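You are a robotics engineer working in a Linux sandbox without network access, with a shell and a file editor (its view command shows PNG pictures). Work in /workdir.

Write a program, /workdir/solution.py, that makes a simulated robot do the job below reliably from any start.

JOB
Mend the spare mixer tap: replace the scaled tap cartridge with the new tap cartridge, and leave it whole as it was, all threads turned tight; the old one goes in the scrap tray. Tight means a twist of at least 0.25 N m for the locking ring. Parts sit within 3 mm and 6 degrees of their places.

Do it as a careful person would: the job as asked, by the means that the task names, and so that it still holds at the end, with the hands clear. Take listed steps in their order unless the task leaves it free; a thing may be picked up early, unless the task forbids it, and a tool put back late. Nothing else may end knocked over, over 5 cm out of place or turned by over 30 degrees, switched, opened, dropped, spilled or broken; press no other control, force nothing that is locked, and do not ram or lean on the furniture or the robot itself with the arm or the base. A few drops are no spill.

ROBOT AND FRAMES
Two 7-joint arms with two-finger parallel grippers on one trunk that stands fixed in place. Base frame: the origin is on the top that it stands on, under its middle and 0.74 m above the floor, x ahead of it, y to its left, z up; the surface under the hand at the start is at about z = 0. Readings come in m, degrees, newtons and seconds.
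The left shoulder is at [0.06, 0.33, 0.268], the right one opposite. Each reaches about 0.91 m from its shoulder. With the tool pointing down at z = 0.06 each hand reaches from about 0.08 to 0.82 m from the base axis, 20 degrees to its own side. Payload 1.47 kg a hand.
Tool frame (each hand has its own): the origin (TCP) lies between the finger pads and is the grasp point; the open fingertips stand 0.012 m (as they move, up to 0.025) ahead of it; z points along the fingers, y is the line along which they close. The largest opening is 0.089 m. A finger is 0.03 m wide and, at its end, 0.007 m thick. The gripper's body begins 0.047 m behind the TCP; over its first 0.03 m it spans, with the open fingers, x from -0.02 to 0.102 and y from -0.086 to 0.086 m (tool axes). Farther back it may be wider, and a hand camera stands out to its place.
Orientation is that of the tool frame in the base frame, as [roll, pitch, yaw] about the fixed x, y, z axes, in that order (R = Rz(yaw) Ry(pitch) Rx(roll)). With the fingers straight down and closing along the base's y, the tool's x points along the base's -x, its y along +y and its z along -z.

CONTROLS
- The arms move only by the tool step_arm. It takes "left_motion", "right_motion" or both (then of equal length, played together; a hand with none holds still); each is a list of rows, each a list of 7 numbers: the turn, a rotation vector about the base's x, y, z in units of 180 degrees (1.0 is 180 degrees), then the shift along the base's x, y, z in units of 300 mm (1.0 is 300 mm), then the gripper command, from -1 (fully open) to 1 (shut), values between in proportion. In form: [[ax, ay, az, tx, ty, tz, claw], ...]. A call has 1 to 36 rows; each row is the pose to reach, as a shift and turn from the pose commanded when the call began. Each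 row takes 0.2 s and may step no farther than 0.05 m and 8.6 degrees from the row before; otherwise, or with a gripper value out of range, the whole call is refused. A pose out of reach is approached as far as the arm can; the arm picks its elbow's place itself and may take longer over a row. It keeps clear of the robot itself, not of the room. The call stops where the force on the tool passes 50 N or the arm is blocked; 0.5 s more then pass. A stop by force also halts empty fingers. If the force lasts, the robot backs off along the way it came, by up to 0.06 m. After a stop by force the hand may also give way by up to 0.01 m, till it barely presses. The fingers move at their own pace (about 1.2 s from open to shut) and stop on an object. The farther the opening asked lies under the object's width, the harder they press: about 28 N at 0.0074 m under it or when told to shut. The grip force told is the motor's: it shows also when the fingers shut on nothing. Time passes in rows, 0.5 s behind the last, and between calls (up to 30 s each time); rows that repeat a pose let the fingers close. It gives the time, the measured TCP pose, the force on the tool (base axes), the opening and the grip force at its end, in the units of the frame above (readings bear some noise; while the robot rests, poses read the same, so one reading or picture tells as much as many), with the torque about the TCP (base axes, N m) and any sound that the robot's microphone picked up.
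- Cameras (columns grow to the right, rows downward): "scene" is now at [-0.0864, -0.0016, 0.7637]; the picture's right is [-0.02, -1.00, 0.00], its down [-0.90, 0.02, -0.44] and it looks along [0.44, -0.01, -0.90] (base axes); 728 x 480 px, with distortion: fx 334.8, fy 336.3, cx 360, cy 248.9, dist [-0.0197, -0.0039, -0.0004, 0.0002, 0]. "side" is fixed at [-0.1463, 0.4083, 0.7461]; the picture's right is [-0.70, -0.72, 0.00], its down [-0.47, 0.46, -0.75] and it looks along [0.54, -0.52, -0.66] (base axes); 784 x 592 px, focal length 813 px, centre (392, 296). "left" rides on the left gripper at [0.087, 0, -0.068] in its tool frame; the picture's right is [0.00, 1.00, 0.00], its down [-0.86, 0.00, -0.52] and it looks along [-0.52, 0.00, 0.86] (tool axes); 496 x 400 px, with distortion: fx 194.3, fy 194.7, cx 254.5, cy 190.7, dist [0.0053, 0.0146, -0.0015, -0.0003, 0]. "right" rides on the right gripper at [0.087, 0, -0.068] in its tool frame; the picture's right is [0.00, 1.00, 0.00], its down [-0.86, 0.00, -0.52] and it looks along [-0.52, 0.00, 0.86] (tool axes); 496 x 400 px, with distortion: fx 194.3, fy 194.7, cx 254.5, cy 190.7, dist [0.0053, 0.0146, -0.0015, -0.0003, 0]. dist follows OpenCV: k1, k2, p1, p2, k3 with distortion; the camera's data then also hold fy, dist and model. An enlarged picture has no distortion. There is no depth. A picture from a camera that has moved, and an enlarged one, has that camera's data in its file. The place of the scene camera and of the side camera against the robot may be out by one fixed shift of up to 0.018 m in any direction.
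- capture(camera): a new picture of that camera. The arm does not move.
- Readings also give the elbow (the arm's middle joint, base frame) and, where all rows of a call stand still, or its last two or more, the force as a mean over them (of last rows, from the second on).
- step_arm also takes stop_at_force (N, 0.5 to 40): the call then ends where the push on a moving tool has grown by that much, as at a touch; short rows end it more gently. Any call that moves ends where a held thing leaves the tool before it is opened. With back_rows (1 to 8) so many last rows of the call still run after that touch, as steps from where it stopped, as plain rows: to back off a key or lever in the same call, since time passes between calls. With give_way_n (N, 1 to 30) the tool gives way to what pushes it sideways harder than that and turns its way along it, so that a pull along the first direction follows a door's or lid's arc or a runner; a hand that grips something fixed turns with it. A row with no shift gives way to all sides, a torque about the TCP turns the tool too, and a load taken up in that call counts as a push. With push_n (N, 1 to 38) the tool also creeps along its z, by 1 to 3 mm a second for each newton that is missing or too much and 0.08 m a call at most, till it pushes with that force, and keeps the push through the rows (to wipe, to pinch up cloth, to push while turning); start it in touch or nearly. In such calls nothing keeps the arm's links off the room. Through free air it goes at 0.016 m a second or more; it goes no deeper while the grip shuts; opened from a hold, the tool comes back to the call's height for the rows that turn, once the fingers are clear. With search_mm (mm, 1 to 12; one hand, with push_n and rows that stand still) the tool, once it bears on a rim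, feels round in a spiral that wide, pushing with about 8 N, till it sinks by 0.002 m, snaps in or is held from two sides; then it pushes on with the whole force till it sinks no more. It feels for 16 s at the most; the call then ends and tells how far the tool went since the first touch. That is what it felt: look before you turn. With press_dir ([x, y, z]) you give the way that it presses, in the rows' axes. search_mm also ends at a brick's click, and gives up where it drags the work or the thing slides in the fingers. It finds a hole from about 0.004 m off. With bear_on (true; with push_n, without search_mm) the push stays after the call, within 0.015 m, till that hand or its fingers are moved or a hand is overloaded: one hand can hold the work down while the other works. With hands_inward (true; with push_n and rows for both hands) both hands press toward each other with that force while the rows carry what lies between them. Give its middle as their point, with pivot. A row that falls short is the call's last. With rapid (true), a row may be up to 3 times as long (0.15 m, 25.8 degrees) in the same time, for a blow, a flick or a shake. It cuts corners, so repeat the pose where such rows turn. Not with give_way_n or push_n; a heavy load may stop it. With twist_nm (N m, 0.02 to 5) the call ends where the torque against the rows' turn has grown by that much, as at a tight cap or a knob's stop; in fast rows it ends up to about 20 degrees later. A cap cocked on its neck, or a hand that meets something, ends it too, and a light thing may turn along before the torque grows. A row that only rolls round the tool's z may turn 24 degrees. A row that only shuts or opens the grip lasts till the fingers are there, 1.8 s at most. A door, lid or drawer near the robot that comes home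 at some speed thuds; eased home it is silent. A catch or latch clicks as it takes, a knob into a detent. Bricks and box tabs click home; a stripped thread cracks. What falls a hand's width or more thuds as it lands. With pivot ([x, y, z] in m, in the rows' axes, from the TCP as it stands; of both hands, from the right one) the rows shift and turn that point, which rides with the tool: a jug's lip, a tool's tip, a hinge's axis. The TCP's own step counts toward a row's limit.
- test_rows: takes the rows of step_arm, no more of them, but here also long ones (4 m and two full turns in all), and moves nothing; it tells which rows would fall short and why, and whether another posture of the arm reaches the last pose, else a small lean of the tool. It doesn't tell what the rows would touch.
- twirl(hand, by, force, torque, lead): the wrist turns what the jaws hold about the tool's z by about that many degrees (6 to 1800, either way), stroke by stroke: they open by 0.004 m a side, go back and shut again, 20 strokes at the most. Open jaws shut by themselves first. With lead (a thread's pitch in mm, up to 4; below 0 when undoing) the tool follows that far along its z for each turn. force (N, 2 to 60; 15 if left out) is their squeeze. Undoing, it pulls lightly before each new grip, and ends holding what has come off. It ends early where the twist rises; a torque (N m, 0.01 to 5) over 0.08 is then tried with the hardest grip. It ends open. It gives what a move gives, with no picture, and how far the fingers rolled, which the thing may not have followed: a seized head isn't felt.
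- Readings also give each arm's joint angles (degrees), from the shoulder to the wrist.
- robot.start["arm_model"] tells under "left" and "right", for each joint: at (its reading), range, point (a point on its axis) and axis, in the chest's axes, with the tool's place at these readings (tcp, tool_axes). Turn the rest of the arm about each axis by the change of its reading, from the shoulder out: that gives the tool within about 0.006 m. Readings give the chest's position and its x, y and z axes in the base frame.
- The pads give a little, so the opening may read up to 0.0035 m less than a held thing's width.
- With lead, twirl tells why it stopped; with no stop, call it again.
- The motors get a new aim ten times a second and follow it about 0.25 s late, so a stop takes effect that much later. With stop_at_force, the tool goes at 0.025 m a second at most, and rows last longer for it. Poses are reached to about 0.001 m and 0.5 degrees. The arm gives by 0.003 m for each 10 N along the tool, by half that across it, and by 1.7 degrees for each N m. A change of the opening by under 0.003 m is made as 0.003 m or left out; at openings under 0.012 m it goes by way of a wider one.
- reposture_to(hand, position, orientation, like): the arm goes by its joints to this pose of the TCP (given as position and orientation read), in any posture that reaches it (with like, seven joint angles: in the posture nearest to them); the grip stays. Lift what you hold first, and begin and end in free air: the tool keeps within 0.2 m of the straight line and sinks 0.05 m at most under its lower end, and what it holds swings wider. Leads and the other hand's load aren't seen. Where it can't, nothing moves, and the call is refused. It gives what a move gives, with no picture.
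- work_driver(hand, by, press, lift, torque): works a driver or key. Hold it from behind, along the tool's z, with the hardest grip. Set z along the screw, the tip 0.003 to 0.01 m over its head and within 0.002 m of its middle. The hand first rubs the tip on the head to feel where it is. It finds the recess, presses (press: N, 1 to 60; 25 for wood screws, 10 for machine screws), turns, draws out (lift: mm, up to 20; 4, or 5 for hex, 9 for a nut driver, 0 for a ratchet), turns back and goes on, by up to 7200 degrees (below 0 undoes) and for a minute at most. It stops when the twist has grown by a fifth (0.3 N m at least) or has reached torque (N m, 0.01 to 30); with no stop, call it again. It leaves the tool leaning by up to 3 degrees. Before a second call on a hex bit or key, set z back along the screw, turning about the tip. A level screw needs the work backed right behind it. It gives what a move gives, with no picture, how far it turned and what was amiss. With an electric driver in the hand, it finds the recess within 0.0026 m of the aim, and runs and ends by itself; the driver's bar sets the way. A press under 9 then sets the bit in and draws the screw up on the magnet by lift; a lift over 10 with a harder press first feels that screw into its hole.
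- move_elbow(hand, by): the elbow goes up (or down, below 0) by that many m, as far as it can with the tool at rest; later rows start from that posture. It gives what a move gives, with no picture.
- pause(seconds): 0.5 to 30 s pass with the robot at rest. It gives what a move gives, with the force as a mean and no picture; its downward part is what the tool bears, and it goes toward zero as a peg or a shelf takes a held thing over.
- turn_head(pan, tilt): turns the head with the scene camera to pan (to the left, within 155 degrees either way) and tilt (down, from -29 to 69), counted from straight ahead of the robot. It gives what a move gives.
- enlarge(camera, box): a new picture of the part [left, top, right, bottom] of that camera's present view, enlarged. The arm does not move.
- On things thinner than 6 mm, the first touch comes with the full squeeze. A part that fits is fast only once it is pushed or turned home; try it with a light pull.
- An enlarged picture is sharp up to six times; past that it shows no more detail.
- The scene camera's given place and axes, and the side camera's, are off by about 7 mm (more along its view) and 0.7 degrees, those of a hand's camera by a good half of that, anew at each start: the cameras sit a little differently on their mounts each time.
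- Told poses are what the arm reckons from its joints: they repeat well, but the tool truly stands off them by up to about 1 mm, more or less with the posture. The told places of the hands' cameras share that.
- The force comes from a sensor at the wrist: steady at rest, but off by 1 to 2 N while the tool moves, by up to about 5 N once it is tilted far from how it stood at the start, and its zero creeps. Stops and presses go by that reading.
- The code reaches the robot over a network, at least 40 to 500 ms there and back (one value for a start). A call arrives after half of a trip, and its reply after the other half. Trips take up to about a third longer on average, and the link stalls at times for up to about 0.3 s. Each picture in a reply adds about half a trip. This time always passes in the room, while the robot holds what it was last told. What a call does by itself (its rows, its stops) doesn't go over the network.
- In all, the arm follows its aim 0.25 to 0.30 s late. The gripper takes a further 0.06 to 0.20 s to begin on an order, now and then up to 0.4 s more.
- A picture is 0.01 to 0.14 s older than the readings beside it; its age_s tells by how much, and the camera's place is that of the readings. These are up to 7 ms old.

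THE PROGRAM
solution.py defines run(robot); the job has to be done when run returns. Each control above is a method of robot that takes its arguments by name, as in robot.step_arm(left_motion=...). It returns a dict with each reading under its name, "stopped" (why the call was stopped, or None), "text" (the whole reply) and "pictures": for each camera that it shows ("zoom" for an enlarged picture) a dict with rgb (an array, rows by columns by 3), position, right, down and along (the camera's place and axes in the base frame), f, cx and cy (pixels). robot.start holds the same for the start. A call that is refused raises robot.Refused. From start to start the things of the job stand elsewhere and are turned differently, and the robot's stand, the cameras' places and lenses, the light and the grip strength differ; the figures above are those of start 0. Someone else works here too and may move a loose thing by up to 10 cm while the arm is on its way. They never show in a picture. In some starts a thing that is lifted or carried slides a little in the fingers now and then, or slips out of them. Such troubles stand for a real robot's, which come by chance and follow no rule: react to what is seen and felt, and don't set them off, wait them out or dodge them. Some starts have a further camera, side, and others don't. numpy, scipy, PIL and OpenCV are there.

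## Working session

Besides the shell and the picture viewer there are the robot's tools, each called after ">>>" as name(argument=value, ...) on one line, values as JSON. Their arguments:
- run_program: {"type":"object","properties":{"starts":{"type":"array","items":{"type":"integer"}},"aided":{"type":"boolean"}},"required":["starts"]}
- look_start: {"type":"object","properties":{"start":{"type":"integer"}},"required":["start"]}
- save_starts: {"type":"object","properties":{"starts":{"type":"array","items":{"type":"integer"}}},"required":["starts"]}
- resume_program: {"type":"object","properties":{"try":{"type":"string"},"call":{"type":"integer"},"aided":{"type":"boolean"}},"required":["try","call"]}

Start 0 reads:
time_s: 0.0
left_position: [0.3242, 0.2193, 0.3744]
left_orientation: [180.0, 0.0, -180.0]
left_contact_force: [0.0, 0.0, 0.0]
left_wrist_torque: [0.0, 0.0, 0.0]
left_finger_gap: 0.0888
left_finger_force: 0.0
left_joint angles: [65.0, -42.3, -25.8, 123.9, -17.1, 95.2, -136.2]
left_elbow: [0.012, 0.4871, 0.5171]
right_position: [0.5006, -0.071, 0.3558]
right_orientation: [-179.7, -0.2, -179.8]
right_contact_force: [0.0, 0.1, -0.1]
right_wrist_torque: [-0.02, 0.01, 0.0]
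right_finger_gap: 0.0888
right_finger_force: 0.0
right_joint angles: [7.1, 7.9, 25.8, 87.2, -3.6, 85.9, -147.2]
right_elbow: [0.144, -0.296, 0.552]
chest position: [0.0001, 0.0, 0.2681]
chest axes: [[1.0, 0.0, 0.0], [0.0, 1.0, 0.0], [0.0, 0.0, 1.0]]
head pan, tilt: [-1.2, 63.9]
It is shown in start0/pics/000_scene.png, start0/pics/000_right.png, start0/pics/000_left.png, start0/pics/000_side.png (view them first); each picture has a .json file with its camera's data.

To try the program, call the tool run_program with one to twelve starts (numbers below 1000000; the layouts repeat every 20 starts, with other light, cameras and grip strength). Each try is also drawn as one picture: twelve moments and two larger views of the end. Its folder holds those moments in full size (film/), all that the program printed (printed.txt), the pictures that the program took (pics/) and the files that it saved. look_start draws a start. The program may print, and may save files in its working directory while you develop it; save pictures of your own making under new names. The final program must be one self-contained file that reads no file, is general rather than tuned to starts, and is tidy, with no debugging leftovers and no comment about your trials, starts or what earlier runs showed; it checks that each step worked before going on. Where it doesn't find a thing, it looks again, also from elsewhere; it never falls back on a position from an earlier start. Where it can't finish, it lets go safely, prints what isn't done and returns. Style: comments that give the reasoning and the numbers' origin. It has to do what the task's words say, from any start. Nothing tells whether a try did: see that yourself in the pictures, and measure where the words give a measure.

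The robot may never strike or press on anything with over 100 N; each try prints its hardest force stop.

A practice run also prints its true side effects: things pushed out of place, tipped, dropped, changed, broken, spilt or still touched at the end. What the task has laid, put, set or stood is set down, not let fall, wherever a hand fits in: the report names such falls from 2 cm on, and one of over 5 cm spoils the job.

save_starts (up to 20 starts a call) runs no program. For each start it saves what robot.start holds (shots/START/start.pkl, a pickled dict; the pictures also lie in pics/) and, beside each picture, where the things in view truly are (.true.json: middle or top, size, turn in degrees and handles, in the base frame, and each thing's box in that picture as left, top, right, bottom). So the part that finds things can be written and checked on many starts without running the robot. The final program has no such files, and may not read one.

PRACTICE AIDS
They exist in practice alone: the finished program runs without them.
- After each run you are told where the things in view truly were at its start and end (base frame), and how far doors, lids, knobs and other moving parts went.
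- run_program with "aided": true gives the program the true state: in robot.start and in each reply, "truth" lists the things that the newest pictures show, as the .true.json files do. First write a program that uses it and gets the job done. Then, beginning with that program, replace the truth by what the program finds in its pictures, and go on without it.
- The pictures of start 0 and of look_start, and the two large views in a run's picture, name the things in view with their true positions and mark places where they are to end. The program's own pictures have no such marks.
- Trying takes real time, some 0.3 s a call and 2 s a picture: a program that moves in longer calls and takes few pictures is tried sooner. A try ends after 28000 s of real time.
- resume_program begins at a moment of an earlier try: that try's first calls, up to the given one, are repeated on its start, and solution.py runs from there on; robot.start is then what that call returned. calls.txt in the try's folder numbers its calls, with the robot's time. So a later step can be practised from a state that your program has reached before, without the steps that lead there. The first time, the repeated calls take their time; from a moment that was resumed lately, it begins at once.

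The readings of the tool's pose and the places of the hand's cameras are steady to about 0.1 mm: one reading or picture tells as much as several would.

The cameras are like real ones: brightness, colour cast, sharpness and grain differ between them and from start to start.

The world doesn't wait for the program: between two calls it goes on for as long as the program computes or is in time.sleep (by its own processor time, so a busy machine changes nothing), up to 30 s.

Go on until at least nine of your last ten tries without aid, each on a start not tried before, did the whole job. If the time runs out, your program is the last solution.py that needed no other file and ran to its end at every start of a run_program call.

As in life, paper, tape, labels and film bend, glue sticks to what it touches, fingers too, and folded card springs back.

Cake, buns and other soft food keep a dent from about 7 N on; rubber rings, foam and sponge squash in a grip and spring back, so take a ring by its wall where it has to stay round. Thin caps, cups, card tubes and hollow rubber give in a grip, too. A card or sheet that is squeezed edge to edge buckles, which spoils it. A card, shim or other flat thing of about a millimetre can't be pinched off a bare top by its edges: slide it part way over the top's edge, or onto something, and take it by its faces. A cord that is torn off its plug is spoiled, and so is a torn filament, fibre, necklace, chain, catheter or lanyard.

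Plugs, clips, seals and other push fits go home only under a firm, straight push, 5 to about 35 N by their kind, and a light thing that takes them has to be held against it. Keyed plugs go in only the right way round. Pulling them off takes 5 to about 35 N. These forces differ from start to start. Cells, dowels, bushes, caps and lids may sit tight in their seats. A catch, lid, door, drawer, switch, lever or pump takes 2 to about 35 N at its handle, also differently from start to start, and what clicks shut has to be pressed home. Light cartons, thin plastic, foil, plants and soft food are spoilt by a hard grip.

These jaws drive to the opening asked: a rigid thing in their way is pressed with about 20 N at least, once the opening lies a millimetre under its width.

```bash
cd /workdir; ls -laR . | head -50; for f in start0/pics/*.json; do echo $f; cat $f; echo; done; nproc; free -g; python3 -c "import numpy, scipy, cv2, PIL; print(numpy.__version__, scipy.__version__, cv2.__version__, PIL.__version__)"
```

```text
.:
total 16
drwxr-xr-x  4 agent agent 4096 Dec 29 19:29 .
drwxr-xr-x 22 root  root  4096 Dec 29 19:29 ..
drwxr-xr-x  2 agent agent 4096 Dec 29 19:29 pics
drwxr-xr-x  3 agent agent 4096 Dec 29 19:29 start0

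./pics:
total 8
drwxr-xr-x 2 agent agent 4096 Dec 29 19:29 .
drwxr-xr-x 4 agent agent 4096 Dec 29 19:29 ..

./start0:
total 12
drwxr-xr-x 3 agent agent 4096 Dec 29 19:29 .
drwxr-xr-x 4 agent agent 4096 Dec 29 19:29 ..
drwxr-xr-x 2 agent agent 4096 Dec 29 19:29 pics

./start0/pics:
total 1720
drwxr-xr-x 2 agent agent   4096 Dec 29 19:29 .
drwxr-xr-x 3 agent agent   4096 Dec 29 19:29 ..
-rw-r--r-- 1 agent agent    276 Jan  1  1970 000_left.json
-rw-r--r-- 1 agent agent 261637 Jan  1  1970 000_left.png
-rw-r--r-- 1 agent agent    277 Jan  1  1970 000_right.json
-rw-r--r-- 1 agent agent 272584 Jan  1  1970 000_right.png
-rw-r--r-- 1 agent agent    280 Jan  1  1970 000_scene.json
-rw-r--r-- 1 agent agent 483171 Jan  1  1970 000_scene.png
-rw-r--r-- 1 agent agent    199 Jan  1  1970 000_side.json
-rw-r--r-- 1 agent agent 716624 Jan  1  1970 000_side.png
start0/pics/000_left.json
{"position": [0.2383, 0.2197, 0.4421], "right": [-0.0009, 1.0, -0.0007], "down": [0.8551, 0.0011, 0.5185], "along": [0.5185, -0.0002, -0.8551], "f": 194.3, "cx": 254.5, "cy": 190.7, "fy": 194.7, "dist": [0.0053, 0.0146, -0.0015, -0.0003, 0], "model": "radial", "age_s": 0.024}
start0/pics/000_right.json
{"position": [0.4133, -0.0712, 0.4227], "right": [-0.0042, 1.0, -0.0051], "down": [0.8567, 0.0062, 0.5158], "along": [0.5158, -0.0021, -0.8567], "f": 194.3, "cx": 254.5, "cy": 190.7, "fy": 194.7, "dist": [0.0053, 0.0146, -0.0015, -0.0003, 0], "model": "radial", "age_s": 0.055}
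start0/pics/000_scene.json
{"position": [-0.0864, -0.0016, 0.7637], "right": [-0.0212, -0.9998, 0.0], "down": [-0.8977, 0.019, -0.4403], "along": [0.4402, -0.0093, -0.8979], "f": 334.8, "cx": 360.0, "cy": 248.9, "fy": 336.3, "dist": [-0.0197, -0.0039, -0.0004, 0.0002, 0], "model": "radial", "age_s": 0.035}
start0/pics/000_side.json
{"position": [-0.1463, 0.4083, 0.7461], "right": [-0.6953, -0.7187, 0.0], "down": [-0.4749, 0.4595, -0.7505], "along": [0.5394, -0.5218, -0.6608], "f": 813.3, "cx": 392.0, "cy": 296.0, "age_s": 0.08}
2
               total        used        free      shared  buff/cache   available
Mem:               3           0           3           0           0           3
Swap:              0           0           0
2.3.5 1.16.1 4.12.0 12.3.0
```

View /workdir/start0/pics/000_scene.png

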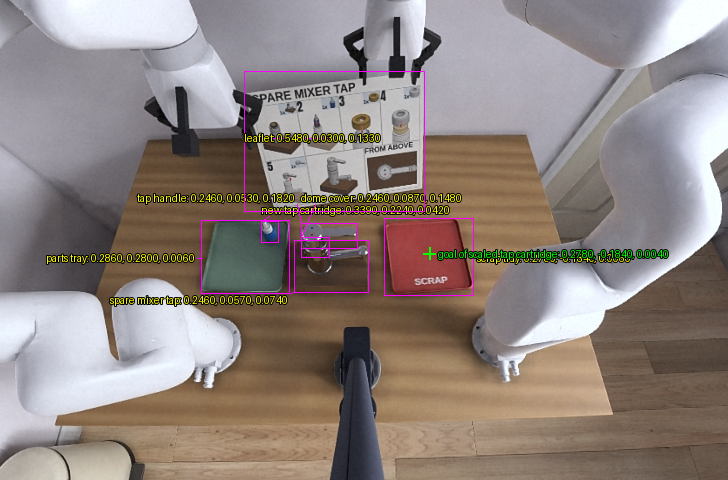

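View /workdir/start0/pics/000_side.png

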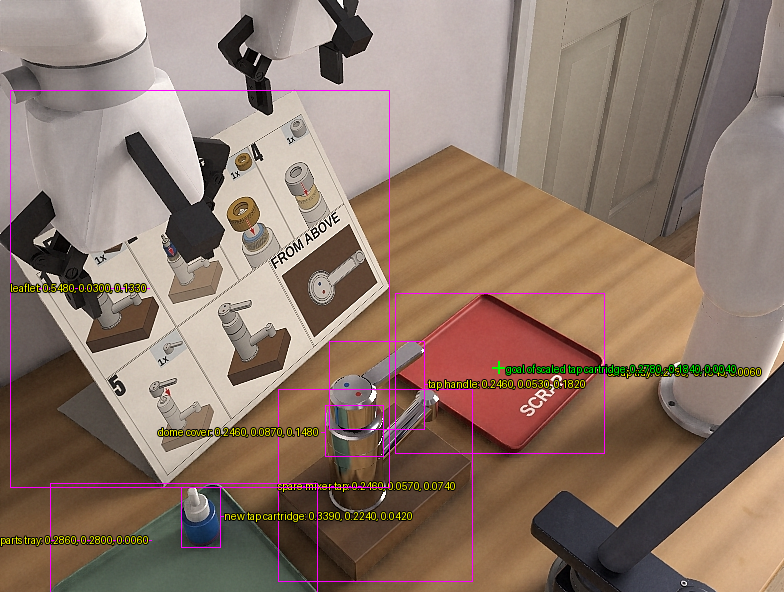

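View /workdir/start0/pics/000_right.png

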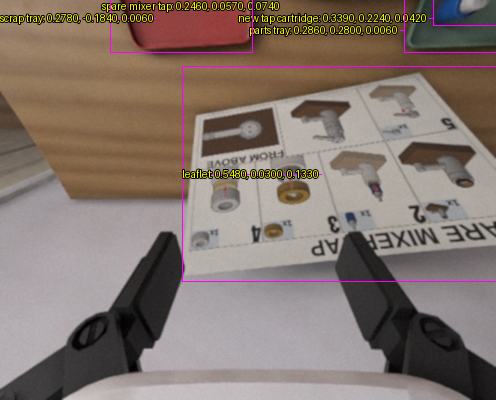

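View /workdir/start0/pics/000_left.png

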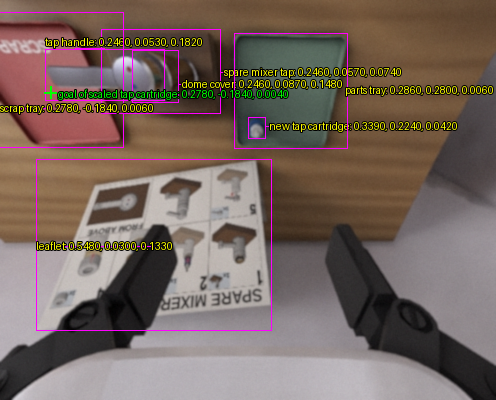

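>>> save_starts(starts=[0,1,2,3,4,5,6,7,8,9,10,11,12,13,14,15,16,17,18,19])

```text
shots/0: start.pkl, pics/000_scene.true.json, pics/000_right.true.json, pics/000_left.true.json, pics/000_side.true.json
shots/1: start.pkl, pics/000_scene.true.json, pics/000_right.true.json, pics/000_left.true.json, pics/000_side.true.json
shots/2: start.pkl, pics/000_scene.true.json, pics/000_right.true.json, pics/000_left.true.json, pics/000_side.true.json
shots/3: start.pkl, pics/000_scene.true.json, pics/000_right.true.json, pics/000_left.true.json, pics/000_side.true.json
shots/4: start.pkl, pics/000_scene.true.json, pics/000_right.true.json, pics/000_left.true.json, pics/000_side.true.json
shots/5: start.pkl, pics/000_scene.true.json, pics/000_right.true.json, pics/000_left.true.json, pics/000_side.true.json
shots/6: start.pkl, pics/000_scene.true.json, pics/000_right.true.json, pics/000_left.true.json, pics/000_side.true.json
shots/7: start.pkl, pics/000_scene.true.json, pics/000_right.true.json, pics/000_left.true.json, pics/000_side.true.json
shots/8: start.pkl, pics/000_scene.true.json, pics/000_right.true.json, pics/000_left.true.json, pics/000_side.true.json
shots/9: start.pkl, pics/000_scene.true.json, pics/000_right.true.json, pics/000_left.true.json, pics/000_side.true.json
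shots/10: start.pkl, pics/000_scene.true.json, pics/000_right.true.json, pics/000_left.true.json, pics/000_side.true.json
shots/11: start.pkl, pics/000_scene.true.json, pics/000_right.true.json, pics/000_left.true.json, pics/000_side.true.json
shots/12: start.pkl, pics/000_scene.true.json, pics/000_right.true.json, pics/000_left.true.json, pics/000_side.true.json
shots/13: start.pkl, pics/000_scene.true.json, pics/000_right.true.json, pics/000_left.true.json, pics/000_side.true.json
shots/14: start.pkl, pics/000_scene.true.json, pics/000_right.true.json, pics/000_left.true.json, pics/000_side.true.json
shots/15: start.pkl, pics/000_scene.true.json, pics/000_right.true.json, pics/000_left.true.json, pics/000_side.true.json
shots/16: start.pkl, pics/000_scene.true.json, pics/000_right.true.json, pics/000_left.true.json, pics/000_side.true.json
shots/17: start.pkl, pics/000_scene.true.json, pics/000_right.true.json, pics/000_left.true.json, pics/000_side.true.json
shots/18: start.pkl, pics/000_scene.true.json, pics/000_right.true.json, pics/000_left.true.json, pics/000_side.true.json
shots/19: start.pkl, pics/000_scene.true.json, pics/000_right.true.json, pics/000_left.true.json, pics/000_side.true.json
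```

```bash
cd /workdir; ls shots/0 shots/0/pics; cat shots/0/pics/000_scene.true.json; echo; cat shots/0/pics/000_side.true.json; python3 -c "
import pickle
s=pickle.load(open('shots/0/start.pkl','rb'))
for k,v in s.items():
    if k=='pictures':
        for c,p in v.items(): print(c,{a:(b if a!='rgb' else b.shape) for a,b in p.items()})
    else: print(repr(k),v)
"
```

```text
shots/0:
pics
start.pkl

shots/0/pics:
000_left.json
000_left.png
000_left.true.json
000_right.json
000_right.png
000_right.true.json
000_scene.json
000_scene.png
000_scene.true.json
000_side.json
000_side.png
000_side.true.json
{"time_s": 0.0, "things": [{"name": "spare mixer tap", "centre": [0.246, 0.057, 0.074], "size": [0.18, 0.12, 0.148], "yaw": -90.0, "tilt": 0, "foot_top_z": [0.0, 0.148], "box": [294, 240, 368, 292]}, {"name": "new tap cartridge", "centre": [0.339, 0.224, 0.042], "size": [0.035, 0.035, 0.076], "yaw": -92.0, "tilt": 0, "foot_top_z": [0.004, 0.08], "box": [261, 221, 278, 242]}, {"name": "dome cover", "centre": [0.246, 0.087, 0.148], "size": [0.055, 0.055, 0.028], "yaw": -90.0, "tilt": 0, "foot_top_z": [0.134, 0.162], "box": [301, 237, 329, 257]}, {"name": "tap handle", "centre": [0.246, 0.053, 0.182], "size": [0.111, 0.044, 0.031], "yaw": -90.0, "tilt": 0, "foot_top_z": [0.166, 0.197], "box": [301, 223, 357, 248]}, {"name": "scrap tray", "top": [0.278, -0.184, 0.004], "size": [0.194, 0.194], "yaw": -87.0}, {"name": "leaflet", "centre": [0.548, 0.03, 0.133], "size": [0.42, 0.193, 0.265], "yaw": -81.0, "tilt": 0, "foot_top_z": [0.0, 0.265], "box": [244, 71, 424, 211]}, {"name": "parts tray", "centre": [0.286, 0.28, 0.006], "size": [0.2, 0.2, 0.012], "yaw": -92.0, "tilt": 0, "foot_top_z": [0.0, 0.012], "box": [201, 220, 289, 293]}, {"name": "scrap tray", "centre": [0.278, -0.184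, 0.006], "size": [0.2, 0.2, 0.012], "yaw": -87.0, "tilt": 0, "foot_top_z": [0.0, 0.012], "box": [384, 218, 473, 295]}]}
{"time_s": 0.0, "things": [{"name": "spare mixer tap", "centre": [0.246, 0.057, 0.074], "size": [0.18, 0.12, 0.148], "yaw": -90.0, "tilt": 0, "foot_top_z": [0.0, 0.148], "box": [278, 389, 472, 581]}, {"name": "new tap cartridge", "centre": [0.339, 0.224, 0.042], "size": [0.035, 0.035, 0.076], "yaw": -92.0, "tilt": 0, "foot_top_z": [0.004, 0.08], "box": [181, 487, 220, 547]}, {"name": "dome cover", "centre": [0.246, 0.087, 0.148], "size": [0.055, 0.055, 0.028], "yaw": -90.0, "tilt": 0, "foot_top_z": [0.134, 0.162], "box": [325, 405, 383, 456]}, {"name": "tap handle", "centre": [0.246, 0.053, 0.182], "size": [0.111, 0.044, 0.031], "yaw": -90.0, "tilt": 0, "foot_top_z": [0.166, 0.197], "box": [329, 341, 424, 429]}, {"name": "scrap tray", "top": [0.278, -0.184, 0.004], "size": [0.194, 0.194], "yaw": -87.0}, {"name": "leaflet", "centre": [0.548, 0.03, 0.133], "size": [0.42, 0.193, 0.265], "yaw": -81.0, "tilt": 0, "foot_top_z": [0.0, 0.265], "box": [10, 90, 389, 487]}, {"name": "parts tray", "centre": [0.286, 0.28, 0.006], "size": [0.2, 0.2, 0.012], "yaw": -92.0, "tilt": 0, "foot_top_z": [0.0, 0.012], "box": [50, 483, 317, 592]}, {"name": "scrap tray", "centre": [0.278, -0.184, 0.006], "size": [0.2, 0.2, 0.012], "yaw": -87.0, "tilt": 0, "foot_top_z": [0.0, 0.012], "box": [395, 293, 604, 453]}]}'stopped' None
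'text' time_s: 0.0
left_position: [0.3242, 0.2193, 0.3744]
left_orientation: [180.0, 0.0, -180.0]
left_contact_force: [0.0, 0.0, 0.0]
left_wrist_torque: [0.0, 0.0, 0.0]
left_finger_gap: 0.0888
left_finger_force: 0.0
left_joint angles: [65.0, -42.3, -25.8, 123.9, -17.1, 95.2, -136.2]
left_elbow: [0.012, 0.4871, 0.5171]
right_position: [0.5006, -0.071, 0.3558]
right_orientation: [-179.7, -0.2, -179.8]
right_contact_force: [0.0, 0.1, -0.1]
right_wrist_torque: [-0.02, 0.01, 0.0]
right_finger_gap: 0.0888
right_finger_force: 0.0
right_joint angles: [7.1, 7.9, 25.8, 87.2, -3.6, 85.9, -147.2]
right_elbow: [0.144, -0.296, 0.552]
chest position: [0.0001, 0.0, 0.2681]
chest axes: [[1.0, 0.0, 0.0], [0.0, 1.0, 0.0], [0.0, 0.0, 1.0]]
head pan, tilt: [-1.2, 63.9]
'time_s' 0.0
'left_position' [0.3242, 0.2193, 0.3744]
'left_orientation' [180.0, 0.0, -180.0]
'left_contact_force' [0.0, 0.0, 0.0]
'left_wrist_torque' [0.0, 0.0, 0.0]
'left_finger_gap' 0.0888
'left_finger_force' 0.0
'left_joint angles' [65.0, -42.3, -25.8, 123.9, -17.1, 95.2, -136.2]
'left_elbow' [0.012, 0.4871, 0.5171]
'right_position' [0.5006, -0.071, 0.3558]
'right_orientation' [-179.7, -0.2, -179.8]
'right_contact_force' [0.0, 0.1, -0.1]
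'right_wrist_torque' [-0.02, 0.01, 0.0]
'right_finger_gap' 0.0888
'right_finger_force' 0.0
'right_joint angles' [7.1, 7.9, 25.8, 87.2, -3.6, 85.9, -147.2]
'right_elbow' [0.144, -0.296, 0.552]
'chest position' [0.0001, 0.0, 0.2681]
'chest axes' [[1.0, 0.0, 0.0], [0.0, 1.0, 0.0], [0.0, 0.0, 1.0]]
'head pan, tilt' [-1.2, 63.9]
scene {'position': array([-0.0864, -0.0016,  0.7637]), 'right': array([-0.0212, -0.9998,  0.    ]), 'down': array([-0.8977,  0.019 , -0.4403]), 'along': array([ 0.4402, -0.0093, -0.8979]), 'f': 334.8, 'cx': 360.0, 'cy': 248.9, 'fy': 336.3, 'dist': array([-0.0197, -0.0039, -0.0004,  0.0002,  0.    ]), 'model': 'radial', 'age_s': 0.035, 'rgb': (480, 728, 3)}
right {'position': array([ 0.4133, -0.0712,  0.4227]), 'right': array([-0.0042,  1.    , -0.0051]), 'down': array([0.8567, 0.0062, 0.5158]), 'along': array([ 0.5158, -0.0021, -0.8567]), 'f': 194.3, 'cx': 254.5, 'cy': 190.7, 'fy': 194.7, 'dist': array([ 0.0053,  0.0146, -0.0015, -0.0003,  0.    ]), 'model': 'radial', 'age_s': 0.055, 'rgb': (400, 496, 3)}
left {'position': array([0.2383, 0.2197, 0.4421]), 'right': array([-9.e-04,  1.e+00, -7.e-04]), 'down': array([0.8551, 0.0011, 0.5185]), 'along': array([ 5.185e-01, -2.000e-04, -8.551e-01]), 'f': 194.3, 'cx': 254.5, 'cy': 190.7, 'fy': 194.7, 'dist': array([ 0.0053,  0.0146, -0.0015, -0.0003,  0.    ]), 'model': 'radial', 'age_s': 0.024, 'rgb': (400, 496, 3)}
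side {'position': array([-0.1463,  0.4083,  0.7461]), 'right': array([-0.6953, -0.7187,  0.    ]), 'down': array([-0.4749,  0.4595, -0.7505]), 'along': array([ 0.5394, -0.5218, -0.6608]), 'f': 813.3, 'cx': 392.0, 'cy': 296.0, 'age_s': 0.08, 'rgb': (592, 784, 3)}
'arm_model' {'left': {'at': [65.03, -42.31, -25.79, 123.9, -17.08, 95.16, -136.23], 'range': [[-175.0, 175.0], [-116.0, 118.0], [-175.0, 175.0], [-3.0, 181.0], [-175.0, 175.0], [-95.0, 178.0], [-175.0, 175.0]], 'point': [[0.06, 0.33, 0.0], [0.06, 0.33, 0.0], [-0.0232, 0.5088, 0.2167], [0.0122, 0.4867, 0.2485], [0.2694, 0.2719, 0.3533], [0.2694, 0.2719, 0.3533], [0.3243, 0.2192, 0.2563]], 'axis': [[0.0, 0.0, -1.0], [0.9065, 0.4221, 0.0], [0.2841, -0.6102, -0.7396], [0.6804, 0.6718, -0.2929], [-0.7191, 0.689, -0.0905], [0.6918, 0.7221, -0.0003], [-0.0002, 0.0006, 1.0]], 'slides': [False, False, False, False, False, False, False], 'tcp': [0.3244, 0.2191, 0.1065], 'tool_axes': [[-1.0, 0.0001, -0.0002], [0.0001, 1.0, -0.0006], [0.0002, -0.0006, -1.0]]}, 'right': {'at': [7.14, 7.91, 25.82, 87.21, -3.59, 85.94, -147.18], 'range': [[-175.0, 175.0], [-116.0, 118.0], [-175.0, 175.0], [-3.0, 181.0], [-175.0, 175.0], [-95.0, 178.0], [-175.0, 175.0]], 'point': [[0.06, -0.33, 0.0], [0.06, -0.33, 0.0], [0.1, -0.325, 0.2902], [0.1436, -0.2965, 0.2837], [0.4375, -0.1112, 0.335], [0.4375, -0.1112, 0.335], [0.501, -0.0702, 0.2376]], 'axis': [[0.0, 0.0, 1.0], [-0.1243, 0.9922, 0.0], [0.1366, 0.0171, 0.9905], [-0.5399, 0.8396, 0.06], [0.8362, 0.5431, -0.0756], [-0.5449, 0.8385, -0.0025], [-0.0027, -0.0048, -1.0]], 'slides': [False, False, False, False, False, False, False], 'tcp': [0.5005, -0.071, 0.0878], 'tool_axes': [[-1.0, -0.0034, 0.0027], [-0.0034, 1.0, -0.0048], [-0.0027, -0.0048, -1.0]]}}
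```

```bash
cd /workdir; python3 -c "
import pickle,json,os
for i in range(20):
    s=pickle.load(open(f'shots/{i}/start.pkl','rb'))
    print(i, list(s['pictures']), 'L',s['left_position'],s['left_orientation'],'R',s['right_position'],s['right_orientation'],s['head pan, tilt'], s['chest position'], s['pictures']['scene']['position'])
    print('    LJ',s['left_joint angles'],'RJ',s['right_joint angles'])
    t=json.load(open(f'shots/{i}/pics/000_scene.true.json'))
    for th in t['things']:
        if 'centre' in th: print('      ',th['name'],th['centre'],th['size'],th['yaw'],th.get('foot_top_z'))
"
python3 -c "
import cv2,numpy as np
ims=[cv2.imread(f'/workdir/shots/{i}/pics/000_scene.png') for i in range(20)]
print([im.shape for im in ims])
for k in range(4):
    sub=ims[k*6:(k+1)*6]
    while len(sub)<6: sub.append(np.zeros_like(ims[0]))
    cv2.imwrite(f'/workdir/pics/sheet{k}.png',np.vstack([np.hstack(sub[0:2]),np.hstack(sub[2:4]),np.hstack(sub[4:6])]))
"
```

```text
0 ['scene', 'right', 'left', 'side'] L [0.3242, 0.2193, 0.3744] [180.0, 0.0, -180.0] R [0.5006, -0.071, 0.3558] [-179.7, -0.2, -179.8] [-1.2, 63.9] [0.0001, 0.0, 0.2681] [-0.0864 -0.0016  0.7637]
    LJ [65.0, -42.3, -25.8, 123.9, -17.1, 95.2, -136.2] RJ [7.1, 7.9, 25.8, 87.2, -3.6, 85.9, -147.2]
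       spare mixer tap [0.246, 0.057, 0.074] [0.18, 0.12, 0.148] -90.0 [0.0, 0.148]
       new tap cartridge [0.339, 0.224, 0.042] [0.035, 0.035, 0.076] -92.0 [0.004, 0.08]
       dome cover [0.246, 0.087, 0.148] [0.055, 0.055, 0.028] -90.0 [0.134, 0.162]
       tap handle [0.246, 0.053, 0.182] [0.111, 0.044, 0.031] -90.0 [0.166, 0.197]
       leaflet [0.548, 0.03, 0.133] [0.42, 0.193, 0.265] -81.0 [0.0, 0.265]
       parts tray [0.286, 0.28, 0.006] [0.2, 0.2, 0.012] -92.0 [0.0, 0.012]
       scrap tray [0.278, -0.184, 0.006] [0.2, 0.2, 0.012] -87.0 [0.0, 0.012]
1 ['scene', 'right', 'left', 'side'] L [0.2501, 0.6825, 0.3798] [-180.0, 0.0, 179.9] R [0.3889, -0.0464, 0.4363] [179.9, 0.0, 180.0] [0.2, 61.1] [0.0001, 0.0, 0.268] [-8.190e-02  2.000e-04  7.674e-01]
    LJ [-69.5, -14.3, 6.7, 106.9, 1.7, 87.4, 116.8] RJ [35.9, -4.9, 4.5, 87.9, 0.4, 96.9, -139.6]
       spare mixer tap [0.292, 0.102, 0.074] [0.18, 0.12, 0.148] -110.0 [0.0, 0.148]
       new tap cartridge [0.399, 0.294, 0.042] [0.035, 0.035, 0.076] -99.0 [0.004, 0.08]
       dome cover [0.303, 0.13, 0.148] [0.055, 0.055, 0.028] -110.0 [0.134, 0.162]
       tap handle [0.291, 0.098, 0.182] [0.111, 0.044, 0.031] -110.0 [0.166, 0.197]
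       leaflet [0.596, 0.117, 0.133] [0.42, 0.193, 0.265] -90.0 [0.0, 0.265]
2 ['scene', 'right', 'left', 'side'] L [0.342, 0.1904, 0.3976] [-179.9, 0.0, 180.0] R [0.3873, -0.0568, 0.3609] [180.0, 0.0, -180.0] [-3.3, 62.6] [-0.0001, 0.0, 0.2679] [-0.0844 -0.0043  0.7654]
    LJ [67.5, -34.9, -26.6, 116.0, -14.9, 95.8, -136.4] RJ [36.4, -9.9, 3.1, 105.7, 0.5, 84.1, -140.6]
       spare mixer tap [0.26, 0.052, 0.074] [0.18, 0.12, 0.148] -109.0 [0.0, 0.148]
       new tap cartridge [0.424, 0.22, 0.042] [0.035, 0.035, 0.076] -89.0 [0.004, 0.08]
       dome cover [0.269, 0.08, 0.148] [0.055, 0.055, 0.028] -109.0 [0.134, 0.162]
       tap handle [0.259, 0.048, 0.182] [0.111, 0.044, 0.031] -109.0 [0.166, 0.197]
       leaflet [0.61, 0.047, 0.133] [0.42, 0.193, 0.265] -86.0 [0.0, 0.265]
       scrap tray [0.334, -0.206, 0.006] [0.2, 0.2, 0.012] -100.0 [0.0, 0.012]
       parts tray [0.368, 0.274, 0.006] [0.2, 0.2, 0.012] -89.0 [0.0, 0.012]
3 ['scene', 'right', 'left', 'side'] L [0.3565, 0.5332, 0.4325] [180.0, 0.0, -179.9] R [0.3916, 0.0076, 0.4221] [-180.0, 0.0, 180.0] [15.2, 64.1] [-0.0001, 0.0001, 0.2681] [-0.0894  0.0192  0.7634]
    LJ [-39.7, -19.3, 4.0, 102.5, 1.3, 96.8, 144.2] RJ [40.8, 2.2, 4.9, 82.2, -0.2, 95.6, -134.3]
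       spare mixer tap [0.322, 0.151, 0.074] [0.18, 0.12, 0.148] -83.0 [0.0, 0.148]
       new tap cartridge [0.315, 0.37, 0.042] [0.035, 0.035, 0.076] -85.0 [0.004, 0.08]
       dome cover [0.318, 0.181, 0.148] [0.055, 0.055, 0.028] -83.0 [0.134, 0.162]
       tap handle [0.322, 0.147, 0.182] [0.111, 0.044, 0.031] -83.0 [0.166, 0.197]
       leaflet [0.514, 0.119, 0.133] [0.42, 0.193, 0.265] -92.0 [0.0, 0.265]
4 ['scene', 'right', 'left', 'side'] L [0.3496, 0.1755, 0.3603] [180.0, 0.0, 179.8] R [0.3746, -0.1143, 0.3882] [-180.0, 0.0, 180.0] [-7.5, 61.7] [0.0001, 0.0, 0.268] [-0.0835 -0.01    0.7666]
    LJ [74.5, -36.0, -31.8, 121.3, -18.0, 90.3, -132.5] RJ [56.3, -18.6, -17.5, 108.4, -5.5, 89.4, -140.2]
       spare mixer tap [0.315, -0.009, 0.074] [0.18, 0.12, 0.148] -84.0 [0.0, 0.148]
       new tap cartridge [0.323, 0.209, 0.042] [0.035, 0.035, 0.076] -80.0 [0.004, 0.08]
       dome cover [0.312, 0.021, 0.148] [0.055, 0.055, 0.028] -84.0 [0.134, 0.162]
       tap handle [0.316, -0.012, 0.182] [0.111, 0.044, 0.031] -84.0 [0.166, 0.197]
       leaflet [0.515, 0.048, 0.133] [0.42, 0.193, 0.265] -85.0 [0.0, 0.265]
       parts tray [0.259, 0.254, 0.006] [0.2, 0.2, 0.012] -80.0 [0.0, 0.012]
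       scrap tray [0.258, -0.227, 0.006] [0.2, 0.2, 0.012] -88.0 [0.0, 0.012]
5 ['scene', 'right', 'left', 'side'] L [0.324, 0.2199, 0.4247] [180.0, -0.1, -180.0] R [0.3732, -0.1185, 0.3603] [180.0, 0.0, 180.0] [-1.0, 62.4] [-0.0001, -0.0001, 0.2679] [-0.0839 -0.0014  0.7657]
    LJ [78.5, -43.0, -30.2, 112.9, -20.8, 105.0, -130.2] RJ [56.4, -20.3, -18.0, 114.4, -6.1, 85.0, -140.0]
       spare mixer tap [0.261, 0.042, 0.074] [0.18, 0.12, 0.148] -96.0 [0.0, 0.148]
       new tap cartridge [0.377, 0.239, 0.042] [0.035, 0.035, 0.076] -77.0 [0.004, 0.08]
       dome cover [0.264, 0.072, 0.148] [0.055, 0.055, 0.028] -96.0 [0.134, 0.162]
       tap handle [0.261, 0.039, 0.182] [0.111, 0.044, 0.031] -96.0 [0.166, 0.197]
       scrap tray [0.309, -0.178, 0.006] [0.2, 0.2, 0.012] -94.0 [0.0, 0.012]
       leaflet [0.568, 0.146, 0.133] [0.42, 0.193, 0.265] -87.0 [0.0, 0.265]
       parts tray [0.311, 0.281, 0.006] [0.2, 0.2, 0.012] -77.0 [0.0, 0.012]
6 ['scene', 'right', 'left', 'side'] L [0.3686, 0.2808, 0.3549] [-180.0, 0.0, -179.9] R [0.3789, -0.0997, 0.3469] [180.0, 0.0, -180.0] [-7.2, 59.3] [0.0002, 0.0001, 0.268] [-0.0799 -0.0101  0.7698]
    LJ [50.2, -37.7, -27.8, 124.5, -16.6, 89.9, -152.2] RJ [51.2, -17.0, -12.9, 114.3, -3.8, 82.3, -140.7]
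       spare mixer tap [0.406, 0.09, 0.074] [0.18, 0.12, 0.148] -92.0 [0.0, 0.148]
       new tap cartridge [0.39, 0.26, 0.042] [0.035, 0.035, 0.076] -92.0 [0.004, 0.08]
       dome cover [0.407, 0.12, 0.148] [0.055, 0.055, 0.028] -92.0 [0.134, 0.162]
       tap handle [0.406, 0.086, 0.182] [0.111, 0.044, 0.031] -92.0 [0.166, 0.197]
       scrap tray [0.33, -0.172, 0.006] [0.2, 0.2, 0.012] -111.0 [0.0, 0.012]
       parts tray [0.337, 0.316, 0.006] [0.2, 0.2, 0.012] -92.0 [0.0, 0.012]
       leaflet [0.597, 0.145, 0.133] [0.42, 0.193, 0.265] -89.0 [0.0, 0.265]
7 ['scene', 'right', 'left', 'side'] L [0.3172, 0.0441, 0.4095] [-180.0, 0.0, 180.0] R [0.3309, -0.209, 0.3618] [-180.0, 0.0, -179.9] [-16.6, 59.7] [-0.0, 0.0002, 0.2681] [-0.0832 -0.023   0.7694]
    LJ [42.4, -16.0, 4.6, 103.5, 1.3, 92.5, -133.2] RJ [60.1, -39.3, -23.5, 125.5, -14.6, 91.3, -138.9]
       spare mixer tap [0.298, -0.06, 0.074] [0.18, 0.12, 0.148] -96.0 [0.0, 0.148]
       new tap cartridge [0.383, 0.115, 0.042] [0.035, 0.035, 0.076] -91.0 [0.004, 0.08]
       dome cover [0.301, -0.03, 0.148] [0.055, 0.055, 0.028] -96.0 [0.134, 0.162]
       tap handle [0.298, -0.064, 0.182] [0.111, 0.044, 0.031] -96.0 [0.166, 0.197]
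       scrap tray [0.344, -0.321, 0.006] [0.2, 0.2, 0.012] -109.0 [0.0, 0.012]
       parts tray [0.329, 0.171, 0.006] [0.2, 0.2, 0.012] -91.0 [0.0, 0.012]
       leaflet [0.598, 0.001, 0.133] [0.42, 0.193, 0.265] -86.0 [0.0, 0.265]
8 ['scene', 'right', 'left', 'side'] L [0.3805, 0.2635, 0.4286] [-179.9, 0.0, 180.0] R [0.3855, -0.0702, 0.3524] [-180.0, 0.0, 180.0] [-5.8, 62.1] [-0.0001, 0.0001, 0.268] [-0.084  -0.0077  0.7661]
    LJ [75.8, -38.4, -38.0, 106.8, -23.1, 103.9, -141.6] RJ [39.5, -11.9, -0.8, 109.2, -0.2, 82.8, -141.3]
       spare mixer tap [0.263, 0.054, 0.074] [0.18, 0.12, 0.148] -77.0 [0.0, 0.148]
       new tap cartridge [0.388, 0.231, 0.042] [0.035, 0.035, 0.076] -88.0 [0.004, 0.08]
       dome cover [0.256, 0.083, 0.148] [0.055, 0.055, 0.028] -77.0 [0.134, 0.162]
       tap handle [0.264, 0.051, 0.182] [0.111, 0.044, 0.031] -77.0 [0.166, 0.197]
       scrap tray [0.358, -0.222, 0.006] [0.2, 0.2, 0.012] -95.0 [0.0, 0.012]
       leaflet [0.613, 0.121, 0.133] [0.42, 0.193, 0.265] -94.0 [0.0, 0.265]
       parts tray [0.331, 0.284, 0.006] [0.2, 0.2, 0.012] -88.0 [0.0, 0.012]
9 ['scene', 'right', 'left', 'side'] L [0.3836, 0.2589, 0.3911] [180.0, 0.1, -179.9] R [0.3712, -0.125, 0.4191] [180.0, 0.0, 180.0] [-0.1, 61.9] [-0.0, -0.0002, 0.268] [-8.320e-02 -1.000e-04  7.663e-01]
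    LJ [85.0, -45.9, -42.4, 113.4, -29.8, 102.2, -134.2] RJ [58.3, -19.1, -19.2, 103.4, -6.2, 94.7, -140.4]
       spare mixer tap [0.305, 0.041, 0.074] [0.18, 0.12, 0.148] -76.0 [0.0, 0.148]
       new tap cartridge [0.382, 0.27, 0.042] [0.035, 0.035, 0.076] -80.0 [0.004, 0.08]
       dome cover [0.298, 0.071, 0.148] [0.055, 0.055, 0.028] -76.0 [0.134, 0.162]
       tap handle [0.306, 0.038, 0.182] [0.111, 0.044, 0.031] -76.0 [0.166, 0.197]
       parts tray [0.318, 0.314, 0.006] [0.2, 0.2, 0.012] -80.0 [0.0, 0.012]
       leaflet [0.563, -0.001, 0.133] [0.42, 0.193, 0.265] -93.0 [0.0, 0.265]
       scrap tray [0.292, -0.204, 0.006] [0.2, 0.2, 0.012] -85.0 [0.0, 0.012]
10 ['scene', 'right', 'left', 'side'] L [0.3877, 0.057, 0.3248] [-180.0, 0.0, -179.9] R [0.3445, -0.186, 0.3922] [180.0, 0.0, -179.9] [-15.8, 59.3] [-0.0, -0.0001, 0.2679] [-0.0824 -0.022   0.7698]
    LJ [33.5, -10.3, 5.7, 112.0, 1.0, 78.3, -141.0] RJ [68.6, -34.7, -27.3, 116.6, -15.2, 94.8, -135.8]
       spare mixer tap [0.351, -0.065, 0.074] [0.18, 0.12, 0.148] -90.0 [0.0, 0.148]
       new tap cartridge [0.328, 0.123, 0.042] [0.035, 0.035, 0.076] -97.0 [0.004, 0.08]
       dome cover [0.351, -0.035, 0.148] [0.055, 0.055, 0.028] -90.0 [0.134, 0.162]
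       tap handle [0.351, -0.069, 0.182] [0.111, 0.044, 0.031] -90.0 [0.166, 0.197]
       leaflet [0.539, -0.126, 0.133] [0.42, 0.193, 0.265] -89.0 [0.0, 0.265]
       parts tray [0.28, 0.184, 0.006] [0.2, 0.2, 0.012] -97.0 [0.0, 0.012]
       scrap tray [0.296, -0.281, 0.006] [0.2, 0.2, 0.012] -96.0 [0.0, 0.012]
11 ['scene', 'right', 'left', 'side'] L [0.3077, 0.2418, 0.4332] [-180.0, 0.0, -179.9] R [0.3178, -0.0431, 0.395] [179.9, 0.1, -180.0] [-5.2, 66.5] [-0.0003, 0.0004, 0.268] [-0.0911 -0.0063  0.7604]
    LJ [66.8, -43.4, -24.3, 113.9, -17.1, 106.1, -136.2] RJ [41.5, -16.7, 5.3, 106.5, 1.5, 90.0, -133.4]
       spare mixer tap [0.168, 0.056, 0.074] [0.18, 0.12, 0.148] -107.0 [0.0, 0.148]
       new tap cartridge [0.333, 0.225, 0.042] [0.035, 0.035, 0.076] -93.0 [0.004, 0.08]
       dome cover [0.177, 0.085, 0.148] [0.055, 0.055, 0.028] -107.0 [0.134, 0.162]
       tap handle [0.167, 0.053, 0.182] [0.111, 0.044, 0.031] -107.0 [0.166, 0.197]
       leaflet [0.549, -0.033, 0.133] [0.42, 0.193, 0.265] -82.0 [0.0, 0.265]
       scrap tray [0.28, -0.212, 0.006] [0.2, 0.2, 0.012] -99.0 [0.0, 0.012]
       parts tray [0.281, 0.283, 0.006] [0.2, 0.2, 0.012] -93.0 [0.0, 0.012]
12 ['scene', 'right', 'left', 'side'] L [0.3357, 0.3186, 0.3624] [179.9, 0.0, -180.0] R [0.3851, -0.0721, 0.3659] [-179.9, 0.0, 179.9] [-9.7, 66.1] [-0.0001, -0.0, 0.268] [-0.0912 -0.0118  0.7609]
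    LJ [57.3, -50.0, -31.3, 126.7, -23.7, 98.2, -147.6] RJ [37.1, -11.8, 1.2, 106.8, 0.2, 85.1, -141.7]
       spare mixer tap [0.173, 0.06, 0.074] [0.18, 0.12, 0.148] -97.0 [0.0, 0.148]
       new tap cartridge [0.357, 0.219, 0.042] [0.035, 0.035, 0.076] -89.0 [0.004, 0.08]
       dome cover [0.177, 0.09, 0.148] [0.055, 0.055, 0.028] -97.0 [0.134, 0.162]
       tap handle [0.173, 0.056, 0.182] [0.111, 0.044, 0.031] -97.0 [0.166, 0.197]
       leaflet [0.544, 0.043, 0.133] [0.42, 0.193, 0.265] -82.0 [0.0, 0.265]
       parts tray [0.301, 0.273, 0.006] [0.2, 0.2, 0.012] -89.0 [0.0, 0.012]
       scrap tray [0.278, -0.205, 0.006] [0.2, 0.2, 0.012] -88.0 [0.0, 0.012]
13 ['scene', 'right', 'left', 'side'] L [0.3644, 0.1444, 0.396] [-180.0, 0.2, -179.9] R [0.3763, -0.108, 0.3645] [180.0, 0.0, -179.9] [-9.4, 62.6] [-0.0001, 0.0002, 0.2682] [-0.0854 -0.0124  0.7654]
    LJ [65.3, -25.1, -24.9, 110.8, -10.3, 92.0, -137.8] RJ [53.6, -18.2, -15.2, 112.3, -4.7, 85.3, -140.5]
       spare mixer tap [0.234, 0.003, 0.074] [0.18, 0.12, 0.148] -104.0 [0.0, 0.148]
       new tap cartridge [0.427, 0.195, 0.042] [0.035, 0.035, 0.076] -96.0 [0.004, 0.08]
       dome cover [0.241, 0.032, 0.148] [0.055, 0.055, 0.028] -104.0 [0.134, 0.162]
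       tap handle [0.233, 0.0, 0.182] [0.111, 0.044, 0.031] -104.0 [0.166, 0.197]
       leaflet [0.606, -0.1, 0.133] [0.42, 0.193, 0.265] -96.0 [0.0, 0.265]
       scrap tray [0.37, -0.26, 0.006] [0.2, 0.2, 0.012] -88.0 [0.0, 0.012]
       parts tray [0.378, 0.255, 0.006] [0.2, 0.2, 0.012] -96.0 [0.0, 0.012]
14 ['scene', 'right', 'left', 'side'] L [0.3661, 0.1401, 0.3589] [-180.0, 0.1, -179.9] R [0.3598, -0.1546, 0.356] [-180.0, 0.0, -180.0] [-1.9, 60.1] [-0.0001, 0.0001, 0.268] [-0.0805 -0.0027  0.7687]
    LJ [47.3, -23.2, -12.0, 117.6, -4.8, 85.1, -143.3] RJ [62.1, -28.1, -23.7, 119.9, -11.0, 86.2, -138.4]
       spare mixer tap [0.335, -0.008, 0.074] [0.18, 0.12, 0.148] -41.0 [0.0, 0.148]
       new tap cartridge [0.378, 0.184, 0.042] [0.035, 0.035, 0.076] -97.0 [0.004, 0.08]
       dome cover [0.312, 0.012, 0.148] [0.055, 0.055, 0.028] -41.0 [0.134, 0.162]
       tap handle [0.337, -0.01, 0.182] [0.111, 0.044, 0.031] -41.0 [0.166, 0.197]
       leaflet [0.566, -0.036, 0.133] [0.42, 0.193, 0.265] -92.0 [0.0, 0.265]
       scrap tray [0.295, -0.245, 0.006] [0.2, 0.2, 0.012] -91.0 [0.0, 0.012]
       parts tray [0.33, 0.245, 0.006] [0.2, 0.2, 0.012] -97.0 [0.0, 0.012]
15 ['scene', 'right', 'left', 'side'] L [0.2998, 0.2524, 0.3922] [-179.9, 0.0, 180.0] R [0.5075, -0.0424, 0.3471] [-180.0, 0.0, -180.0] [-5.6, 64.3] [0.0001, 0.0, 0.268] [-0.0875 -0.0071  0.7631]
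    LJ [64.9, -49.1, -24.5, 123.8, -18.6, 101.9, -135.7] RJ [14.6, 11.8, 21.1, 83.7, -4.2, 85.3, -144.4]
       spare mixer tap [0.192, 0.059, 0.074] [0.18, 0.12, 0.148] -89.0 [0.0, 0.148]
       new tap cartridge [0.414, 0.246, 0.042] [0.035, 0.035, 0.076] -84.0 [0.004, 0.08]
       dome cover [0.191, 0.089, 0.148] [0.055, 0.055, 0.028] -89.0 [0.134, 0.162]
       tap handle [0.192, 0.055, 0.182] [0.111, 0.044, 0.031] -89.0 [0.166, 0.197]
       leaflet [0.605, -0.009, 0.133] [0.42, 0.193, 0.265] -84.0 [0.0, 0.265]
       parts tray [0.354, 0.295, 0.006] [0.2, 0.2, 0.012] -84.0 [0.0, 0.012]
       scrap tray [0.33, -0.183, 0.006] [0.2, 0.2, 0.012] -93.0 [0.0, 0.012]
16 ['scene', 'right', 'left', 'side'] L [0.3367, 0.1993, 0.3666] [-180.0, 0.1, -180.0] R [0.5204, -0.0648, 0.3567] [-180.0, 0.0, 180.0] [4.7, 61.4] [-0.0001, -0.0, 0.2679] [-0.0828  0.0063  0.767 ]
    LJ [67.4, -38.8, -27.4, 123.1, -16.8, 92.2, -135.3] RJ [9.9, 12.2, 23.5, 81.8, -4.8, 87.0, -146.8]
       spare mixer tap [0.332, 0.056, 0.074] [0.18, 0.12, 0.148] -85.0 [0.0, 0.148]
       new tap cartridge [0.42, 0.257, 0.042] [0.035, 0.035, 0.076] -81.0 [0.004, 0.08]
       dome cover [0.329, 0.086, 0.148] [0.055, 0.055, 0.028] -85.0 [0.134, 0.162]
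       tap handle [0.332, 0.052, 0.182] [0.111, 0.044, 0.031] -85.0 [0.166, 0.197]
       leaflet [0.589, 0.062, 0.133] [0.42, 0.193, 0.265] -90.0 [0.0, 0.265]
       parts tray [0.357, 0.303, 0.006] [0.2, 0.2, 0.012] -81.0 [0.0, 0.012]
       scrap tray [0.353, -0.218, 0.006] [0.2, 0.2, 0.012] -101.0 [0.0, 0.012]
17 ['scene', 'right', 'left', 'side'] L [0.3694, 0.1301, 0.3834] [-180.0, 0.0, -179.9] R [0.3487, -0.1776, 0.4003] [180.0, 0.0, -179.9] [-13.4, 61.5] [0.0, -0.0001, 0.268] [-0.0847 -0.0179  0.7668]
    LJ [63.3, -22.5, -23.4, 111.4, -8.7, 89.4, -138.3] RJ [69.0, -32.4, -27.4, 113.9, -14.4, 95.3, -136.0]
       spare mixer tap [0.272, -0.056, 0.074] [0.18, 0.12, 0.148] -100.0 [0.0, 0.148]
       new tap cartridge [0.351, 0.161, 0.042] [0.035, 0.035, 0.076] -98.0 [0.004, 0.08]
       dome cover [0.277, -0.026, 0.148] [0.055, 0.055, 0.028] -100.0 [0.134, 0.162]
       tap handle [0.271, -0.059, 0.182] [0.111, 0.044, 0.031] -100.0 [0.166, 0.197]
       leaflet [0.562, -0.142, 0.133] [0.42, 0.193, 0.265] -92.0 [0.0, 0.265]
       parts tray [0.304, 0.223, 0.006] [0.2, 0.2, 0.012] -98.0 [0.0, 0.012]
       scrap tray [0.303, -0.32, 0.006] [0.2, 0.2, 0.012] -63.0 [0.0, 0.012]
18 ['scene', 'right', 'left', 'side'] L [0.356, 0.2956, 0.376] [180.0, 0.1, 180.0] R [0.3851, -0.0694, 0.4104] [-180.0, 0.0, -180.0] [5.2, 60.9] [-0.0001, -0.0002, 0.2679] [-0.082   0.0071  0.7677]
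    LJ [44.1, -38.6, -23.9, 122.5, -14.7, 93.4, -156.0] RJ [34.7, -9.8, 3.5, 97.4, 0.6, 92.4, -141.8]
       spare mixer tap [0.267, 0.063, 0.074] [0.18, 0.12, 0.148] -85.0 [0.0, 0.148]
       new tap cartridge [0.408, 0.251, 0.042] [0.035, 0.035, 0.076] -89.0 [0.004, 0.08]
       dome cover [0.264, 0.093, 0.148] [0.055, 0.055, 0.028] -85.0 [0.134, 0.162]
       tap handle [0.267, 0.06, 0.182] [0.111, 0.044, 0.031] -85.0 [0.166, 0.197]
       parts tray [0.353, 0.305, 0.006] [0.2, 0.2, 0.012] -89.0 [0.0, 0.012]
       leaflet [0.599, -0.014, 0.133] [0.42, 0.193, 0.265] -97.0 [0.0, 0.265]
       scrap tray [0.335, -0.161, 0.006] [0.2, 0.2, 0.012] -94.0 [0.0, 0.012]
19 ['scene', 'right', 'left', 'side'] L [0.3733, 0.2736, 0.3652] [180.0, 0.0, -179.9] R [0.3759, -0.1098, 0.371] [180.0, 0.0, -179.9] [-2.6, 61.5] [-0.0, 0.0001, 0.2679] [-0.0827 -0.0036  0.7668]
    LJ [77.3, -47.6, -40.3, 120.4, -28.9, 98.3, -137.0] RJ [53.5, -18.3, -15.1, 111.3, -4.7, 86.4, -140.7]
       spare mixer tap [0.267, 0.038, 0.074] [0.18, 0.12, 0.148] -87.0 [0.0, 0.148]
       new tap cartridge [0.415, 0.24, 0.042] [0.035, 0.035, 0.076] -80.0 [0.004, 0.08]
       dome cover [0.265, 0.068, 0.148] [0.055, 0.055, 0.028] -87.0 [0.134, 0.162]
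       tap handle [0.267, 0.035, 0.182] [0.111, 0.044, 0.031] -87.0 [0.166, 0.197]
       parts tray [0.352, 0.285, 0.006] [0.2, 0.2, 0.012] -80.0 [0.0, 0.012]
       scrap tray [0.35, -0.196, 0.006] [0.2, 0.2, 0.012] -84.0 [0.0, 0.012]
       leaflet [0.602, 0.029, 0.133] [0.42, 0.193, 0.265] -84.0 [0.0, 0.265]
[(480, 728, 3), (480, 728, 3), (480, 728, 3), (480, 728, 3), (480, 728, 3), (480, 728, 3), (480, 728, 3), (480, 728, 3), (480, 728, 3), (480, 728, 3), (480, 728, 3), (480, 728, 3), (480, 728, 3), (480, 728, 3), (480, 728, 3), (480, 728, 3), (480, 728, 3), (480, 728, 3), (480, 728, 3), (480, 728, 3)]
```

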